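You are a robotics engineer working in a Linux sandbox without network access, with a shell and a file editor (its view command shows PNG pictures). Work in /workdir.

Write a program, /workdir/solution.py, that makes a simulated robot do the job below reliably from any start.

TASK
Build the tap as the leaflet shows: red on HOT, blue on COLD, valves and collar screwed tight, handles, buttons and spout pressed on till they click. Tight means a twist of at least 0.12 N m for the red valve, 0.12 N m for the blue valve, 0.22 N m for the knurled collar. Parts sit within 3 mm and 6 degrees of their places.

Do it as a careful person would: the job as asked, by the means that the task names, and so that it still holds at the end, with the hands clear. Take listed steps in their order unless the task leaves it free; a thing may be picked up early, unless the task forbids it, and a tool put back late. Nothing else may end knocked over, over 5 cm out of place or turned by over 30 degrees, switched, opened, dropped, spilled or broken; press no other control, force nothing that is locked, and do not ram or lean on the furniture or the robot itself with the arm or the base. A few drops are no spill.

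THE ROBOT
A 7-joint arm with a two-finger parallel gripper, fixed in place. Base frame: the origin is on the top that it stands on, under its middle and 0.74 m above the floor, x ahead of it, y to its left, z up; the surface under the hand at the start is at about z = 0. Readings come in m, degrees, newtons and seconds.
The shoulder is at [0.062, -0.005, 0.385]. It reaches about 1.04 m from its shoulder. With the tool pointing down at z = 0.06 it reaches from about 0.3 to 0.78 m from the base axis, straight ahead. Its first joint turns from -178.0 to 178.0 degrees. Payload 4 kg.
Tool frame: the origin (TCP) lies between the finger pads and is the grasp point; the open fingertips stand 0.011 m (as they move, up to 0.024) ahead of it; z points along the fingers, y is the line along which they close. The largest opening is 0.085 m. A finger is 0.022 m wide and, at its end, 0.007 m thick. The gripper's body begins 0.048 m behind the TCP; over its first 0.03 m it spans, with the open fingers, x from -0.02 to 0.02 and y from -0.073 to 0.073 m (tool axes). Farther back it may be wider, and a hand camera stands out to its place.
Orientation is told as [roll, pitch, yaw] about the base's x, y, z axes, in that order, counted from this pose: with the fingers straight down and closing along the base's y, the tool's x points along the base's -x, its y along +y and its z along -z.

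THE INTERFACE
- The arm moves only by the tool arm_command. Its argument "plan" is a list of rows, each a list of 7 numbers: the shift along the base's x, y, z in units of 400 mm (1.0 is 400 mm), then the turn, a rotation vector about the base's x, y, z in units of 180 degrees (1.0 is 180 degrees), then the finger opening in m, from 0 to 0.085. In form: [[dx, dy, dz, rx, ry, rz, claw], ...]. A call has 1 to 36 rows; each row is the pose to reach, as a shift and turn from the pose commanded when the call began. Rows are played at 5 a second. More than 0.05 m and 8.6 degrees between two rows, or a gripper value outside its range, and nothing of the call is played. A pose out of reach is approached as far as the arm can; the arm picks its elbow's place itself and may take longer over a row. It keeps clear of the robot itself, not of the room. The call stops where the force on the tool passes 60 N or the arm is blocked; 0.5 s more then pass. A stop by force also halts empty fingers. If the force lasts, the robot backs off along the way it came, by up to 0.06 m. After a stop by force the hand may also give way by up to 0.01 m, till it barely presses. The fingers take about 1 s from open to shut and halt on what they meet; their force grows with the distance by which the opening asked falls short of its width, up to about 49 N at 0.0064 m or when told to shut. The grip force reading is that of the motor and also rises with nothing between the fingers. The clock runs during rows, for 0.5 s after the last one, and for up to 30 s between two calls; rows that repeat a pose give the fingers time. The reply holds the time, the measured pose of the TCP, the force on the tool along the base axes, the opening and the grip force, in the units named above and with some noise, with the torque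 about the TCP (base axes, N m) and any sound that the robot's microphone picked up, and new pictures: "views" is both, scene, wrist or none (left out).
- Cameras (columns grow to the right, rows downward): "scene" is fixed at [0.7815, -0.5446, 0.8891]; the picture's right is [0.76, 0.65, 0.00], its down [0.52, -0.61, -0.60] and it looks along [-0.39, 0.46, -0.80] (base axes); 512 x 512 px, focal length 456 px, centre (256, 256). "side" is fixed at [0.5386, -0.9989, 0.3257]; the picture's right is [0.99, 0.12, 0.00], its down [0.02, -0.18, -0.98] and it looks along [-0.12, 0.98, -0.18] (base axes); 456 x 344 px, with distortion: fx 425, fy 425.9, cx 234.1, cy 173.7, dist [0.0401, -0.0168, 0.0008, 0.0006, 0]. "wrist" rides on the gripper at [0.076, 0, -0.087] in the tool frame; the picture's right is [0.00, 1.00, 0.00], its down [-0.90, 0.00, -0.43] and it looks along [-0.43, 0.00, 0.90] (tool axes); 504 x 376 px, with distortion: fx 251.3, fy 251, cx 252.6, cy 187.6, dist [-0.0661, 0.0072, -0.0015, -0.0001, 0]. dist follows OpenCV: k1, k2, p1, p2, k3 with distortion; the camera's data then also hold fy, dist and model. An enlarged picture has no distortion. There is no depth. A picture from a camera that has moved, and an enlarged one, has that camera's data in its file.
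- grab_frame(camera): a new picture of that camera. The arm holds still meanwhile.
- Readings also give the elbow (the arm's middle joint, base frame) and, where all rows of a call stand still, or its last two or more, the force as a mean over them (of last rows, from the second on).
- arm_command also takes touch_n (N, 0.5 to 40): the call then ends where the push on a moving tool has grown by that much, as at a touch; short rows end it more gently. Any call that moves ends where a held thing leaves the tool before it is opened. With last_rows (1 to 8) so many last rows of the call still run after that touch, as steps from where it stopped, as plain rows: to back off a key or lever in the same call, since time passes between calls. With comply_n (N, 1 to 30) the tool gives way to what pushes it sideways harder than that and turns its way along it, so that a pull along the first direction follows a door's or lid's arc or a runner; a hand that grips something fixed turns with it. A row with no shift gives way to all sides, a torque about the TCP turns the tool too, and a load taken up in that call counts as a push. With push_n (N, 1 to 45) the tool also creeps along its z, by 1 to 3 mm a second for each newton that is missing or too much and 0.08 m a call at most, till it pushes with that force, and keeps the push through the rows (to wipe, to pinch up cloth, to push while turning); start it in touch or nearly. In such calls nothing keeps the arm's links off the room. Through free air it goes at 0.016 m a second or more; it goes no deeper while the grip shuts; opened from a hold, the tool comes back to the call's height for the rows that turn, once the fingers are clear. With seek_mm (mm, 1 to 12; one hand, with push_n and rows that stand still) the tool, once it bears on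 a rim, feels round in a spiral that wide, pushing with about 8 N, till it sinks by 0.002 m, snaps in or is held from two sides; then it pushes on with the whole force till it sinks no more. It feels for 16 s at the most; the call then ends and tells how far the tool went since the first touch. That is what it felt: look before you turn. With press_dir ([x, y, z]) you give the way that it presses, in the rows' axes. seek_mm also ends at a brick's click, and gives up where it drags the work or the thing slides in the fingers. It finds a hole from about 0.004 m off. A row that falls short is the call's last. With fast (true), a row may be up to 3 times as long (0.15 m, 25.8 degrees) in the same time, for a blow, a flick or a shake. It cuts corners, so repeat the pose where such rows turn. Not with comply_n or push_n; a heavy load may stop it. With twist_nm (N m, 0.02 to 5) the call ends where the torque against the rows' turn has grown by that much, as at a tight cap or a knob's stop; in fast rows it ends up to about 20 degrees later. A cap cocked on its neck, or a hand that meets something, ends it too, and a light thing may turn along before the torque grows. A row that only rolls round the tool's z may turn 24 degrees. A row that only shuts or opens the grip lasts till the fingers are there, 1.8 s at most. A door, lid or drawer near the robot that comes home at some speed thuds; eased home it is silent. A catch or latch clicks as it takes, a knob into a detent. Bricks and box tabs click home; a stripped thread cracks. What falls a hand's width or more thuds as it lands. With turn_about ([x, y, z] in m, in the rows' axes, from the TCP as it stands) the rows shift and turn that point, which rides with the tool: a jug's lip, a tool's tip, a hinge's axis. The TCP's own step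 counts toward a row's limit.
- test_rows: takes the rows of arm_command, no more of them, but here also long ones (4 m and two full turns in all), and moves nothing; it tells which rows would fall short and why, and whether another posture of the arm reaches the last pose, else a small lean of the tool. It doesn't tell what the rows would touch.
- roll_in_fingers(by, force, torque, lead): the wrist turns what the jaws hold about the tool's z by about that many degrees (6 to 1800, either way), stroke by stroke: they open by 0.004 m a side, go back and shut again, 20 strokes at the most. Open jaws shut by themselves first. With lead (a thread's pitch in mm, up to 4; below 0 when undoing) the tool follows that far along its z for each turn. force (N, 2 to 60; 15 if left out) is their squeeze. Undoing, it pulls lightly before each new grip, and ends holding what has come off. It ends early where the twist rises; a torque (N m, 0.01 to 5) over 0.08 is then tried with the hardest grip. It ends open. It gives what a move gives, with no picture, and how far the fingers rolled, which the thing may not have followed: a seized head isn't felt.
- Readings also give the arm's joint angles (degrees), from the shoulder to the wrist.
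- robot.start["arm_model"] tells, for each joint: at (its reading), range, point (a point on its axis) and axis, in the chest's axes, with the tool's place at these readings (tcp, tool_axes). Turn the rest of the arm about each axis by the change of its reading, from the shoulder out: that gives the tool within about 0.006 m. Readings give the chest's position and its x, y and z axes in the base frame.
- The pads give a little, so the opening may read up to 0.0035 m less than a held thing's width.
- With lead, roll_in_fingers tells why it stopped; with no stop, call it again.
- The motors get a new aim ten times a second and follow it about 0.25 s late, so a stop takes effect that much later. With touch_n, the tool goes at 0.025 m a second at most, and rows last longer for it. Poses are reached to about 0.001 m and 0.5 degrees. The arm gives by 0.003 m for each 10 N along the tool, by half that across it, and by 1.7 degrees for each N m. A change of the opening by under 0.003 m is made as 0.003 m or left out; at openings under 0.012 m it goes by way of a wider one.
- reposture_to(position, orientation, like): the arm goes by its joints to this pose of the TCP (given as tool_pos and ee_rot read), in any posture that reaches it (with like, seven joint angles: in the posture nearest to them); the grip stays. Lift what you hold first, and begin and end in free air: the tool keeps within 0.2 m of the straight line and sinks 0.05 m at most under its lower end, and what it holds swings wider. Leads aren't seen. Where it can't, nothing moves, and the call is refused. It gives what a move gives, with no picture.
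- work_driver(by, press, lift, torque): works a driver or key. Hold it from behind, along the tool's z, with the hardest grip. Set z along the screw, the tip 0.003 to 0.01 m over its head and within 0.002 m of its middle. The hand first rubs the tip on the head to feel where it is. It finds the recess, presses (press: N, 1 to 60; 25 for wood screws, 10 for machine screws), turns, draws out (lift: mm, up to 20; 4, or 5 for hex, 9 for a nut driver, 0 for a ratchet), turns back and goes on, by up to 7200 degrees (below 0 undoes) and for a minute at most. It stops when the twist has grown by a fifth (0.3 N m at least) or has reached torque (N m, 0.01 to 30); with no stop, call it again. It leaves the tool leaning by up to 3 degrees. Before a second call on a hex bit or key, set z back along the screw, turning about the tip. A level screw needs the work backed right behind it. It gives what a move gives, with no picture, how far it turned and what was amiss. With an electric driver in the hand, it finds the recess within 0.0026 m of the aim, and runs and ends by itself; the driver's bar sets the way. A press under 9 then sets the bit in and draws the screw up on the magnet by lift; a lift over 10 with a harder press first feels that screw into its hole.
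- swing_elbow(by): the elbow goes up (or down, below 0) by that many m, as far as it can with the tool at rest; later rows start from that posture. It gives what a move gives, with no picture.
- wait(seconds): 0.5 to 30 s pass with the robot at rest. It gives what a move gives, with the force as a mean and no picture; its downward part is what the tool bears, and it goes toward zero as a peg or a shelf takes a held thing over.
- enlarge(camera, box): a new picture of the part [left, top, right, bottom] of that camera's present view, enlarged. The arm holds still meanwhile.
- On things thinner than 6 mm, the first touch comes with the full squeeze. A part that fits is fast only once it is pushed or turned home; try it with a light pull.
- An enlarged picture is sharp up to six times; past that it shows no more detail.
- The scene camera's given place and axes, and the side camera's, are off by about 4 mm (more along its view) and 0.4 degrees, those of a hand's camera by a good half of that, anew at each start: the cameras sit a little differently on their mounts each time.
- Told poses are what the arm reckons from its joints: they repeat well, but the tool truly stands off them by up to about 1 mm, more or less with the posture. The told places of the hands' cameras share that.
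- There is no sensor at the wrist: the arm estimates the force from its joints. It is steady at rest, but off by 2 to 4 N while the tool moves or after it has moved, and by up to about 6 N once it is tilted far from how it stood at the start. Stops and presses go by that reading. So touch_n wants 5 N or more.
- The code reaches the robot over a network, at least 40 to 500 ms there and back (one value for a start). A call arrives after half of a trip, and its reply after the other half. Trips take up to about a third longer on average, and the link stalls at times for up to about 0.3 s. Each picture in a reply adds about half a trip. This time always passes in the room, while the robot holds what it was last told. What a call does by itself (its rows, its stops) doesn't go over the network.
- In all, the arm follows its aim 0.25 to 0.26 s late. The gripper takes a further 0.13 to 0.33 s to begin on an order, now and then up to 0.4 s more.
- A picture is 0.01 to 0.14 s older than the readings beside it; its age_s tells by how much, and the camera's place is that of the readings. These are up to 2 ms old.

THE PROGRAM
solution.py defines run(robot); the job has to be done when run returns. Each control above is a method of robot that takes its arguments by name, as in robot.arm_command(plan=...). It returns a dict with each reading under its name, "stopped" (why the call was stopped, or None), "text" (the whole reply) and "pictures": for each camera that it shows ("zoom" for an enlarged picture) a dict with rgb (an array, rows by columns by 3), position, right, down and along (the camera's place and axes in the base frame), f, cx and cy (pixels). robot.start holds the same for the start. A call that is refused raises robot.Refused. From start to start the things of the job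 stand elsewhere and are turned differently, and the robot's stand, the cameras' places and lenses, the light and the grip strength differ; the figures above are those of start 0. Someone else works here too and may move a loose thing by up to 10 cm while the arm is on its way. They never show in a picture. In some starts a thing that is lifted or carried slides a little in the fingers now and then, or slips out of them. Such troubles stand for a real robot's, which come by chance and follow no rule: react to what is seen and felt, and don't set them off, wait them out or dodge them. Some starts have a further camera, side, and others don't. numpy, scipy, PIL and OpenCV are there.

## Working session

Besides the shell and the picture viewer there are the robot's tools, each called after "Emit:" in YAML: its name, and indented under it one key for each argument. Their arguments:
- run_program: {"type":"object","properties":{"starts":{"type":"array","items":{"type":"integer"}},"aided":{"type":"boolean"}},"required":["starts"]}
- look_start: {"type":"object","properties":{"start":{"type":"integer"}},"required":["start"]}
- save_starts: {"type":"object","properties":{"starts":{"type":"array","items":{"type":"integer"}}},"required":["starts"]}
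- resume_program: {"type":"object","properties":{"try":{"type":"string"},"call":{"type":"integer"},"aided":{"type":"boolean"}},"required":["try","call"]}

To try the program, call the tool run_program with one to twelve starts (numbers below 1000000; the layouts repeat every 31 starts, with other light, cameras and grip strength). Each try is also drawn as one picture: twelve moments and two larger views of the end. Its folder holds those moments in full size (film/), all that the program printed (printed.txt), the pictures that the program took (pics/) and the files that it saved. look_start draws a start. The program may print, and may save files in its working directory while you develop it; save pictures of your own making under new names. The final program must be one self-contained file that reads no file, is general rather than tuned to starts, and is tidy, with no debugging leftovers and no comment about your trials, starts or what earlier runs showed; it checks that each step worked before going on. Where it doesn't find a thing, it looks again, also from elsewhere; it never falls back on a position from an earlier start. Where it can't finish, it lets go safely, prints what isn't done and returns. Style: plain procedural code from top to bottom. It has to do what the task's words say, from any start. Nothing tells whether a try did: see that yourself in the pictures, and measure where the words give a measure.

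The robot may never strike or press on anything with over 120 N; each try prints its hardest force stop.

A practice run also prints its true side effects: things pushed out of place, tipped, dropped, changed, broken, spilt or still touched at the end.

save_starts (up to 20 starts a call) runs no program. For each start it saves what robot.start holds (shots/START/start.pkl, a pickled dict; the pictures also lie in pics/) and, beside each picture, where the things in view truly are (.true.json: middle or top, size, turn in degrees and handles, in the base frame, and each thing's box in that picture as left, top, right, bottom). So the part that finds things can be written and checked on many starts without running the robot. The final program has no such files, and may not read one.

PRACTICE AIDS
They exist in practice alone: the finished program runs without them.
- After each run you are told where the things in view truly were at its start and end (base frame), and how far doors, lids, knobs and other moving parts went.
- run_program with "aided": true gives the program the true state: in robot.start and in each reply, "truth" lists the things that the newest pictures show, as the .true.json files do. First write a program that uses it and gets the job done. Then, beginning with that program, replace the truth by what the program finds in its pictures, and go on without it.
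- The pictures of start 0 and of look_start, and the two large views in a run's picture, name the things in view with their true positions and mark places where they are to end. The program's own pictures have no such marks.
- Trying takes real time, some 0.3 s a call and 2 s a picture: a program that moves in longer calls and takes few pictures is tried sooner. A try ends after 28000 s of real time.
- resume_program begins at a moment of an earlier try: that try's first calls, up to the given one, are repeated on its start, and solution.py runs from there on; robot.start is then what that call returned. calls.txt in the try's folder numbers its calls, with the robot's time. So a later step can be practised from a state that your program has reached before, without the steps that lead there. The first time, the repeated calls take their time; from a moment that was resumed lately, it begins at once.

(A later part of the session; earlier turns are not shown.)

Emit:
run_program:
  starts: [124,125,126,127,128,129,130,131,132,133,134,135]

```text
start 124: the program ran to its end; ended at 1079 s after 440 calls; force stops 0; side effects: none; picture: runs/052_start124/film.png
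truly, at the start (base frame, m): valve shroud middle [0.418, -0.153, 0.01], turned -159.0 degrees; valve shroud middle [0.288, -0.113, 0.01], turned -117.0 degrees; white spout liner middle [0.334, -0.201, 0.016], turned -24.0 degrees; red valve middle [0.366, 0.033, 0.012], turned -64.0 degrees; red cross handle middle [0.722, -0.199, 0.011], turned 116.0 degrees; red index button middle [0.493, 0.077, 0.008], turned -177.0 degrees; blue valve middle [0.319, 0.221, 0.012], turned 71.0 degrees; blue cross handle middle [0.528, -0.276, 0.011], turned 23.0 degrees; blue index button middle [0.61, -0.218, 0.008], turned -176.0 degrees; knurled collar middle [0.63, -0.271, 0.012], turned -135.0 degrees; swan neck spout middle [0.323, 0.111, 0.081], turned -45.0 degrees; leaflet middle [0.738, 0.111, 0.133], turned -33.0 degrees
truly, at the end (base frame, m): valve shroud middle [0.439, -0.001, 0.08], turned -157.0 degrees; valve shroud middle [0.566, -0.127, 0.08], turned -90.0 degrees; white spout liner middle [0.502, -0.063, 0.075], turned -3.0 degrees; red valve middle [0.438, 0.0, 0.078], turned 165.0 degrees; red cross handle middle [0.438, 0.0, 0.104], turned 135.0 degrees; red index button middle [0.438, 0.0, 0.118], turned 133.0 degrees; blue valve middle [0.566, -0.127, 0.078], turned -179.0 degrees; blue cross handle middle [0.566, -0.127, 0.104], turned 45.0 degrees; blue index button middle [0.566, -0.127, 0.118], turned -45.0 degrees; knurled collar middle [0.502, -0.064, 0.083], turned -161.0 degrees; swan neck spout middle [0.467, -0.099, 0.131], turned -45.0 degrees; leaflet middle [0.738, 0.111, 0.133], turned -33.0 degrees
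red valve on HOT: it is not where it was
The tap is built.
real 1125

start 125: the program ran to its end; ended at 1104 s after 464 calls; force stops 0; side effects: none; picture: runs/052_start125/film.png
truly, at the start (base frame, m): valve shroud middle [0.612, 0.256, 0.01], turned 6.0 degrees; valve shroud middle [0.255, 0.379, 0.01], turned -46.0 degrees; white spout liner middle [0.728, 0.17, 0.016], turned -52.0 degrees; red valve middle [0.399, 0.375, 0.013], turned -76.0 degrees; red cross handle middle [0.554, 0.387, 0.011], turned -115.0 degrees; red index button middle [0.297, 0.241, 0.008], turned 153.0 degrees; blue valve middle [0.485, 0.23, 0.012], turned -89.0 degrees; blue cross handle middle [0.568, 0.174, 0.011], turned -105.0 degrees; blue index button middle [0.595, 0.092, 0.008], turned 26.0 degrees; knurled collar middle [0.366, 0.191, 0.012], turned -8.0 degrees; swan neck spout middle [0.15, 0.307, 0.081], turned 0.0 degrees; leaflet middle [0.465, 0.588, 0.133], turned 2.0 degrees
truly, at the end (base frame, m): valve shroud middle [0.311, 0.31, 0.08], turned 62.0 degrees; valve shroud middle [0.49, 0.311, 0.08], turned -42.0 degrees; white spout liner middle [0.4, 0.31, 0.075], turned -67.0 degrees; red valve middle [0.31, 0.31, 0.078], turned -164.0 degrees; red cross handle middle [0.31, 0.31, 0.104], turned -90.0 degrees; red index button middle [0.31, 0.31, 0.118], turned 180.0 degrees; blue valve middle [0.49, 0.31, 0.078], turned 60.0 degrees; blue cross handle middle [0.49, 0.31, 0.104], turned -90.0 degrees; blue index button middle [0.49, 0.31, 0.118], turned 3.0 degrees; knurled collar middle [0.4, 0.31, 0.083], turned 21.0 degrees; swan neck spout middle [0.4, 0.26, 0.131], turned 0.0 degrees; leaflet middle [0.465,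 0.588, 0.133], turned 2.0 degrees
liner: the fingers did not close on it
liner: it is not where it was
The tap is built.
real 1128

start 126: the program ran to its end; ended at 974 s after 385 calls; force stops 0; side effects: none; picture: runs/052_start126/film.png
truly, at the start (base frame, m): valve shroud middle [0.7, 0.107, 0.01], turned 97.0 degrees; valve shroud middle [0.498, -0.183, 0.01], turned -170.0 degrees; white spout liner middle [0.387, 0.065, 0.016], turned -62.0 degrees; red valve middle [0.543, -0.238, 0.012], turned -87.0 degrees; red cross handle middle [0.74, 0.192, 0.011], turned -132.0 degrees; red index button middle [0.61, 0.249, 0.008], turned -55.0 degrees; blue valve middle [0.526, -0.017, 0.012], turned -66.0 degrees; blue cross handle middle [0.797, 0.028, 0.011], turned 121.0 degrees; blue index button middle [0.567, -0.088, 0.008], turned -7.0 degrees; knurled collar middle [0.707, 0.303, 0.012], turned 105.0 degrees; swan neck spout middle [0.278, -0.137, 0.081], turned 45.0 degrees; leaflet middle [0.317, 0.24, 0.133], turned 45.0 degrees
truly, at the end (base frame, m): valve shroud middle [0.517, 0.106, 0.08], turned 116.0 degrees; valve shroud middle [0.389, -0.021, 0.08], turned -118.0 degrees; red valve middle [0.389, -0.021, 0.078], turned -15.0 degrees; red cross handle middle [0.389, -0.021, 0.104], turned -45.0 degrees; red index button middle [0.389, -0.021, 0.118], turned -137.0 degrees; blue valve middle [0.516, 0.106, 0.078], turned -165.0 degrees; blue cross handle middle [0.516, 0.106, 0.104], turned 134.0 degrees; blue index button middle [0.516, 0.106, 0.118], turned 44.0 degrees; knurled collar middle [0.453, 0.042, 0.083], turned 133.0 degrees; swan neck spout middle [0.488, 0.007, 0.131], turned 45.0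 degrees; leaflet middle [0.317, 0.24, 0.133], turned 45.0 degrees
The tap is built.
real 981

start 127: the program ran to its end; ended at 1353 s after 562 calls; force stops 0; side effects: none; picture: runs/052_start127/film.png
truly, at the start (base frame, m): valve shroud middle [0.65, 0.144, 0.01], turned -94.0 degrees; valve shroud middle [0.93, 0.115, 0.01], turned -148.0 degrees; white spout liner middle [0.523, 0.276, 0.016], turned 42.0 degrees; red valve middle [0.613, -0.178, 0.012], turned 103.0 degrees; red cross handle middle [0.593, 0.334, 0.011], turned 58.0 degrees; red index button middle [0.682, 0.334, 0.008], turned 125.0 degrees; blue valve middle [0.377, 0.078, 0.012], turned -35.0 degrees; blue cross handle middle [0.464, 0.223, 0.011], turned 8.0 degrees; blue index button middle [0.728, 0.253, 0.008], turned -79.0 degrees; knurled collar middle [0.638, 0.396, 0.012], turned -142.0 degrees; swan neck spout middle [0.349, -0.066, 0.081], turned 45.0 degrees
truly, at the end (base frame, m): valve shroud middle [0.588, 0.177, 0.08], turned -92.0 degrees; valve shroud middle [0.46, 0.049, 0.08], turned 143.0 degrees; white spout liner middle [0.524, 0.113, 0.076], turned 21.0 degrees; red valve middle [0.46, 0.05, 0.078], turned -150.0 degrees; red cross handle middle [0.46, 0.05, 0.104], turned 45.0 degrees; red index button middle [0.46, 0.05, 0.118], turned -137.0 degrees; blue valve middle [0.587, 0.177, 0.078], turned 0.0 degrees; blue cross handle middle [0.587, 0.177, 0.104], turned -45.0 degrees; blue index button middle [0.587, 0.177, 0.118], turned 45.0 degrees; knurled collar middle [0.523, 0.113, 0.083], turned 172.0 degrees; swan neck spout middle [0.559, 0.078, 0.131], turned 45.0 degrees; leaflet middle [0.29, 0.314, 0.133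], turned 44.0 degrees
red valve on HOT: the fingers did not close on it
red valve on HOT: it is not where it was
blue valve on COLD: stopped in row 3: the held thing left the tool; the commanded pose is now the measured one
blue valve on COLD: it slipped out of the fingers
spout: stopped in row 3: the held thing left the tool; the commanded pose is now the measured one
spout: it slipped out of the fingers
spout: the held thing left the tool; the commanded pose is now the measured one
spout: it slipped out of the fingers
spout: stopped in row 3: the held thing left the tool; the commanded pose is now the measured one
spout: it slipped out of the fingers
The tap is built.
real 1485

start 128: the program ran to its end; ended at 1668 s after 619 calls; force stops 0; side effects: none; picture: runs/052_start128/film.png
truly, at the start (base frame, m): valve shroud middle [0.816, 0.265, 0.01], turned 31.0 degrees; valve shroud middle [0.653, 0.102, 0.01], turned -90.0 degrees; white spout liner middle [0.652, 0.183, 0.016], turned 130.0 degrees; red valve middle [0.427, 0.281, 0.012], turned -57.0 degrees; red cross handle middle [0.419, -0.047, 0.011], turned 30.0 degrees; red index button middle [0.335, 0.053, 0.008], turned 81.0 degrees; blue valve middle [0.296, 0.316, 0.012], turned 145.0 degrees; blue cross handle middle [0.672, -0.023, 0.011], turned 94.0 degrees; blue index button middle [0.73, 0.158, 0.008], turned -39.0 degrees; knurled collar middle [0.727, 0.382, 0.012], turned 113.0 degrees; swan neck spout middle [0.15, 0.207, 0.081], turned 0.0 degrees
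truly, at the end (base frame, m): valve shroud middle [0.311, 0.21, 0.08], turned 148.0 degrees; valve shroud middle [0.49, 0.209, 0.08], turned -81.0 degrees; white spout liner middle [0.4, 0.21, 0.076], turned 30.0 degrees; red cross handle middle [0.31, 0.21, 0.104], turned 90.0 degrees; red index button middle [0.31, 0.21, 0.118], turned -178.0 degrees; blue valve middle [0.49, 0.21, 0.078], turned 165.0 degrees; blue cross handle middle [0.49, 0.21, 0.104], turned -90.0 degrees; blue index button middle [0.49, 0.21, 0.118], turned 0.0 degrees; knurled collar middle [0.4, 0.21, 0.083], turned -176.0 degrees; swan neck spout middle [0.4, 0.16, 0.131], turned 0.0 degrees; leaflet middle [0.336, 0.513, 0.133], turned 15.0 degrees
red valve on HOT: the held thing left the tool; the commanded pose is now the measured one
red valve on HOT: it slipped out of the fingers
red valve on HOT: it sits differently in the fingers
red valve on HOT: the held thing left the tool; the commanded pose is now the measured one
red valve on HOT: it slipped out of the fingers
blue handle on COLD: stopped in row 3: the held thing left the tool; the commanded pose is now the measured one
blue handle on COLD: it slipped out of the fingers
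blue handle on COLD: the held thing left the tool; the commanded pose is now the measured one
blue handle on COLD: it slipped out of the fingers
blue handle on COLD: the held thing left the tool; the commanded pose is now the measured one
blue handle on COLD: it slipped out of the fingers
blue button on COLD: it cannot be made out between the fingers
liner: the held thing left the tool; the commanded pose is now the measured one
liner: it slipped out of the fingers
looking: there is no clear way for the arm
looking: there is no clear way for the arm
The tap is built.
real 1752

start 129: the program ran to its end; ended at 944 s after 390 calls; force stops 0; side effects: none; picture: runs/052_start129/film.png
truly, at the start (base frame, m): valve shroud middle [0.166, -0.25, 0.01], turned 155.0 degrees; valve shroud middle [0.408, -0.26, 0.01], turned 135.0 degrees; white spout liner middle [0.651, 0.12, 0.016], turned -89.0 degrees; red valve middle [0.372, -0.04, 0.012], turned 16.0 degrees; red cross handle middle [0.344, -0.148, 0.011], turned -39.0 degrees; red index button middle [0.411, 0.103, 0.008], turned 65.0 degrees; blue valve middle [0.533, 0.33, 0.012], turned 111.0 degrees; blue cross handle middle [0.288, 0.124, 0.011], turned 101.0 degrees; blue index button middle [0.346, 0.078, 0.008], turned 149.0 degrees; knurled collar middle [0.585, -0.038, 0.012], turned 162.0 degrees; swan neck spout middle [0.677, 0.243, 0.081], turned -135.0 degrees; leaflet middle [0.72, -0.164, 0.133], turned -131.0 degrees
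truly, at the end (base frame, m): valve shroud middle [0.566, 0.127, 0.08], turned 145.0 degrees; valve shroud middle [0.439, 0.0, 0.08], turned 124.0 degrees; white spout liner middle [0.502, 0.064, 0.076], turned -113.0 degrees; red valve middle [0.566, 0.127, 0.078], turned 62.0 degrees; red cross handle middle [0.566, 0.127, 0.104], turned -45.0 degrees; red index button middle [0.566, 0.127, 0.118], turned 47.0 degrees; blue valve middle [0.438, 0.0, 0.078], turned 31.0 degrees; blue cross handle middle [0.438, 0.0, 0.104], turned 45.0 degrees; blue index button middle [0.438, 0.0, 0.118], turned -134.0 degrees; knurled collar middle [0.502, 0.064, 0.083], turned 168.0 degrees; swan neck spout middle [0.466, 0.098, 0.131], turned -134.0 degrees; leaflet middle [0.72, -0.164, 0.133], turned -131.0 degrees
The tap is built.
real 1014

start 130: the program ran to its end; ended at 946 s after 405 calls; force stops 0; side effects: none; picture: runs/052_start130/film.png
truly, at the start (base frame, m): valve shroud middle [0.373, -0.09, 0.01], turned -167.0 degrees; valve shroud middle [0.58, -0.112, 0.01], turned 49.0 degrees; white spout liner middle [0.662, -0.07, 0.016], turned -16.0 degrees; red valve middle [0.492, -0.329, 0.012], turned -121.0 degrees; red cross handle middle [0.666, -0.165, 0.011], turned 133.0 degrees; red index button middle [0.587, -0.348, 0.008], turned -145.0 degrees; blue valve middle [0.835, -0.114, 0.012], turned 130.0 degrees; blue cross handle middle [0.56, 0.048, 0.011], turned 69.0 degrees; blue index button middle [0.299, 0.159, 0.008], turned 12.0 degrees; knurled collar middle [0.364, -0.183, 0.012], turned -51.0 degrees; swan neck spout middle [0.738, -0.394, 0.081], turned 135.0 degrees
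truly, at the end (base frame, m): valve shroud middle [0.623, -0.283, 0.08], turned 147.0 degrees; valve shroud middle [0.495, -0.155, 0.08], turned 27.0 degrees; white spout liner middle [0.559, -0.219, 0.076], turned -43.0 degrees; red valve middle [0.622, -0.283, 0.078], turned 15.0 degrees; red cross handle middle [0.622, -0.283, 0.104], turned 135.0 degrees; red index button middle [0.622, -0.283, 0.118], turned -43.0 degrees; blue valve middle [0.495, -0.156, 0.078], turned -44.0 degrees; blue cross handle middle [0.495, -0.156, 0.104], turned 45.0 degrees; blue index button middle [0.495, -0.156, 0.118], turned 136.0 degrees; knurled collar middle [0.559, -0.219, 0.083], turned -83.0 degrees; swan neck spout middle [0.594, -0.184, 0.131], turned 135.0 degrees; leaflet middle [0.34, -0.448, 0.133], turned 147.0 degrees
The tap is built.
real 937

start 131: the program ran to its end; ended at 1059 s after 387 calls; force stops 0; side effects: none; picture: runs/052_start131/film.png
truly, at the start (base frame, m): valve shroud middle [0.69, -0.048, 0.01], turned -91.0 degrees; valve shroud middle [0.633, 0.245, 0.01], turned -11.0 degrees; white spout liner middle [0.583, 0.29, 0.016], turned 73.0 degrees; red valve middle [0.637, -0.105, 0.012], turned -145.0 degrees; red cross handle middle [0.655, 0.131, 0.011], turned 140.0 degrees; red index button middle [0.532, 0.25, 0.008], turned 44.0 degrees; blue valve middle [0.38, -0.238, 0.012], turned -12.0 degrees; blue cross handle middle [0.722, 0.39, 0.011], turned 2.0 degrees; blue index button middle [0.636, -0.024, 0.008], turned 161.0 degrees; knurled collar middle [0.594, 0.068, 0.012], turned 69.0 degrees; swan neck spout middle [0.313, -0.101, 0.081], turned 45.0 degrees
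truly, at the end (base frame, m): valve shroud middle [0.425, 0.014, 0.08], turned -39.0 degrees; valve shroud middle [0.552, 0.142, 0.08], turned -20.0 degrees; white spout liner middle [0.488, 0.078, 0.076], turned 44.0 degrees; red valve middle [0.424, 0.014, 0.078], turned 45.0 degrees; red cross handle middle [0.424, 0.014, 0.104], turned 135.0 degrees; red index button middle [0.424, 0.014, 0.118], turned 45.0 degrees; blue valve middle [0.551, 0.142, 0.078], turned 150.0 degrees; blue cross handle middle [0.551, 0.142, 0.104], turned -45.0 degrees; blue index button middle [0.551, 0.142, 0.118], turned 46.0 degrees; knurled collar middle [0.488, 0.078, 0.083], turned 83.0 degrees; swan neck spout middle [0.523, 0.043, 0.131], turned 45.0 degrees; leaflet middle [0.328, 0.34, 0.133], turned 32.0 degrees
red valve on HOT: it is not where it was
The tap is built.
real 986

start 132: the program ran to its end; ended at 990 s after 441 calls; force stops 0; side effects: none; picture: runs/052_start132/film.png
truly, at the start (base frame, m): valve shroud middle [0.607, 0.04, 0.01], turned 16.0 degrees; valve shroud middle [0.554, -0.051, 0.01], turned 54.0 degrees; white spout liner middle [0.699, 0.276, 0.016], turned 98.0 degrees; red valve middle [0.718, 0.147, 0.012], turned -108.0 degrees; red cross handle middle [0.368, -0.048, 0.011], turned -144.0 degrees; red index button middle [0.487, 0.23, 0.008], turned 78.0 degrees; blue valve middle [0.482, 0.338, 0.012], turned -117.0 degrees; blue cross handle middle [0.384, 0.191, 0.011], turned 83.0 degrees; blue index button middle [0.497, 0.148, 0.008], turned 46.0 degrees; knurled collar middle [0.531, 0.199, 0.012], turned -133.0 degrees; swan neck spout middle [0.747, 0.313, 0.081], turned -135.0 degrees
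truly, at the end (base frame, m): valve shroud middle [0.51, 0.07, 0.08], turned 19.0 degrees; valve shroud middle [0.637, 0.197, 0.08], turned 45.0 degrees; white spout liner middle [0.573, 0.134, 0.075], turned 82.0 degrees; red valve middle [0.636, 0.198, 0.078], turned -164.0 degrees; red cross handle middle [0.636, 0.198, 0.104], turned -135.0 degrees; red index button middle [0.636, 0.198, 0.118], turned 44.0 degrees; blue valve middle [0.509, 0.071, 0.078], turned -164.0 degrees; blue cross handle middle [0.509, 0.071, 0.104], turned 45.0 degrees; blue index button middle [0.509, 0.071, 0.118], turned -134.0 degrees; knurled collar middle [0.573, 0.134, 0.083], turned -146.0 degrees; swan neck spout middle [0.538, 0.17, 0.131], turned -135.0 degrees; leaflet middle [0.832, -0.041, 0.133], turned -136.0 degrees
red valve on HOT: it cannot be made out between the fingers
blue button on COLD: it does not sit right
The tap is built.
real 1021

start 133: the program ran to its end; ended at 943 s after 397 calls; force stops 0; side effects: none; picture: runs/052_start133/film.png
truly, at the start (base frame, m): valve shroud middle [0.833, -0.137, 0.01], turned -23.0 degrees; valve shroud middle [0.462, -0.22, 0.01], turned 141.0 degrees; white spout liner middle [0.386, 0.232, 0.016], turned 152.0 degrees; red valve middle [0.452, 0.09, 0.012], turned -152.0 degrees; red cross handle middle [0.495, -0.438, 0.011], turned 17.0 degrees; red index button middle [0.656, -0.265, 0.008], turned 95.0 degrees; blue valve middle [0.442, -0.148, 0.012], turned 41.0 degrees; blue cross handle middle [0.751, -0.366, 0.011], turned 79.0 degrees; blue index button middle [0.542, -0.21, 0.008], turned -55.0 degrees; knurled collar middle [0.318, -0.17, 0.012], turned 85.0 degrees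; swan neck spout middle [0.323, 0.111, 0.081], turned -45.0 degrees
truly, at the end (base frame, m): valve shroud middle [0.439, 0.0, 0.08], turned 63.0 degrees; valve shroud middle [0.566, -0.127, 0.08], turned 165.0 degrees; white spout liner middle [0.502, -0.064, 0.076], turned 74.0 degrees; red valve middle [0.438, 0.0, 0.078], turned 135.0 degrees; red cross handle middle [0.438, 0.0, 0.104], turned 45.0 degrees; red index button middle [0.438, 0.0, 0.118], turned 134.0 degrees; blue valve middle [0.566, -0.127, 0.078], turned 135.0 degrees; blue cross handle middle [0.566, -0.127, 0.104], turned 135.0 degrees; blue index button middle [0.566, -0.127, 0.118], turned -42.0 degrees; knurled collar middle [0.502, -0.064, 0.083], turned 118.0 degrees; swan neck spout middle [0.466, -0.098, 0.131], turned -46.0 degrees; leaflet middle [0.719, 0.138, 0.133], turned -41.0 degrees
liner: stopped in row 2: the held thing left the tool; the commanded pose is now the measured one
The tap is built.
real 999

start 134: the program ran to its end; ended at 947 s after 404 calls; force stops 0; side effects: none; picture: runs/052_start134/film.png
truly, at the start (base frame, m): valve shroud middle [0.201, -0.229, 0.01], turned -110.0 degrees; valve shroud middle [0.563, -0.458, 0.01], turned -59.0 degrees; white spout liner middle [0.629, -0.242, 0.016], turned -103.0 degrees; red valve middle [0.774, -0.255, 0.012], turned -94.0 degrees; red cross handle middle [0.71, -0.073, 0.011], turned 41.0 degrees; red index button middle [0.852, -0.136, 0.008], turned -54.0 degrees; blue valve middle [0.695, -0.205, 0.012], turned -121.0 degrees; blue cross handle middle [0.541, -0.087, 0.011], turned -74.0 degrees; blue index button middle [0.337, 0.077, 0.008], turned -81.0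 degrees; knurled collar middle [0.402, -0.02, 0.012], turned 98.0 degrees; swan neck spout middle [0.738, -0.465, 0.081], turned 135.0 degrees
truly, at the end (base frame, m): valve shroud middle [0.495, -0.227, 0.08], turned -121.0 degrees; valve shroud middle [0.623, -0.354, 0.08], turned -43.0 degrees; white spout liner middle [0.559, -0.29, 0.076], turned -110.0 degrees; red valve middle [0.622, -0.354, 0.078], turned -31.0 degrees; red cross handle middle [0.622, -0.354, 0.104], turned 45.0 degrees; red index button middle [0.622, -0.354, 0.118], turned -44.0 degrees; blue valve middle [0.495, -0.226, 0.078], turned 30.0 degrees; blue cross handle middle [0.495, -0.226, 0.104], turned -135.0 degrees; blue index button middle [0.495, -0.226, 0.118], turned 136.0 degrees; knurled collar middle [0.559, -0.29, 0.083], turned 90.0 degrees; swan neck spout middle [0.594, -0.255, 0.131], turned 135.0 degrees; leaflet middle [0.346, -0.461, 0.133], turned 131.0 degrees
The tap is built.
real 958

start 135: the program ran to its end; ended at 1192 s after 437 calls; force stops 0; side effects: none; picture: runs/052_start135/film.png
truly, at the start (base frame, m): valve shroud middle [0.543, 0.353, 0.01], turned -100.0 degrees; valve shroud middle [0.442, 0.245, 0.01], turned 32.0 degrees; white spout liner middle [0.327, -0.116, 0.016], turned -67.0 degrees; red valve middle [0.262, 0.069, 0.012], turned -176.0 degrees; red cross handle middle [0.693, 0.313, 0.011], turned 153.0 degrees; red index button middle [0.715, 0.174, 0.008], turned -55.0 degrees; blue valve middle [0.659, 0.077, 0.012], turned 35.0 degrees; blue cross handle middle [0.89, 0.431, 0.011], turned 20.0 degrees; blue index button middle [0.56, 0.083, 0.008], turned -107.0 degrees; knurled collar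 middle [0.859, 0.229, 0.012], turned 13.0 degrees; swan neck spout middle [0.349, 0.005, 0.081], turned 45.0 degrees
truly, at the end (base frame, m): valve shroud middle [0.46, 0.12, 0.08], turned -83.0 degrees; valve shroud middle [0.588, 0.248, 0.08], turned 47.0 degrees; white spout liner middle [0.524, 0.184, 0.076], turned -49.0 degrees; red valve middle [0.46, 0.12, 0.078], turned -179.0 degrees; red cross handle middle [0.46, 0.12, 0.104], turned 135.0 degrees; red index button middle [0.46, 0.12, 0.118], turned 44.0 degrees; blue valve middle [0.587, 0.248, 0.078], turned -44.0 degrees; blue cross handle middle [0.587, 0.248, 0.104], turned 45.0 degrees; blue index button middle [0.587, 0.248, 0.118], turned 45.0 degrees; knurled collar middle [0.523, 0.184, 0.083], turned 61.0 degrees; swan neck spout middle [0.558, 0.148, 0.131], turned 45.0 degrees; leaflet middle [0.291, 0.368, 0.133], turned 54.0 degrees
blue valve on COLD: stopped in row 3: the held thing left the tool; the commanded pose is now the measured one
blue valve on COLD: it slipped out of the fingers
blue handle on COLD: stopped in row 3: the held thing left the tool; the commanded pose is now the measured one
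blue handle on COLD: it slipped out of the fingers
The tap is built.
real 1128
```

```bash
cd /workdir; ls; wc -l src/*.py; cat dev/mk.sh; cat dev/sum.sh; ls tries 2>/dev/null | tail -5
```

```text
__pycache__
dev
old
pics
runs
shots
solution.py
src
start0
  223 src/a_geo.py
  287 src/b_see.py
  113 src/c_things.py
  387 src/d_arm.py
  282 src/e_look.py
  217 src/f_plan.py
  345 src/g_job.py
   43 src/h_run.py
 1897 total
#!/bin/bash
cd /workdir; cat src/*.py dev/hooks.py "$@" > solution.py; python -m py_compile solution.py && wc -l solution.py
#!/bin/bash
# short view of a run's log
f=$(ls -d /workdir/runs/$1*|head -1)/log.txt
grep -E "=== install|plan |PRINT|INSPECT|FASTEN|LETGO|REFUSED|heard|left the tool|PINNED|FIND AGAIN|DROP" $f | sed -E 's/ r[0-9]+ +cpu[0-9]+ *//; s/ +/ /g' | cut -c1-${2:-170}
```

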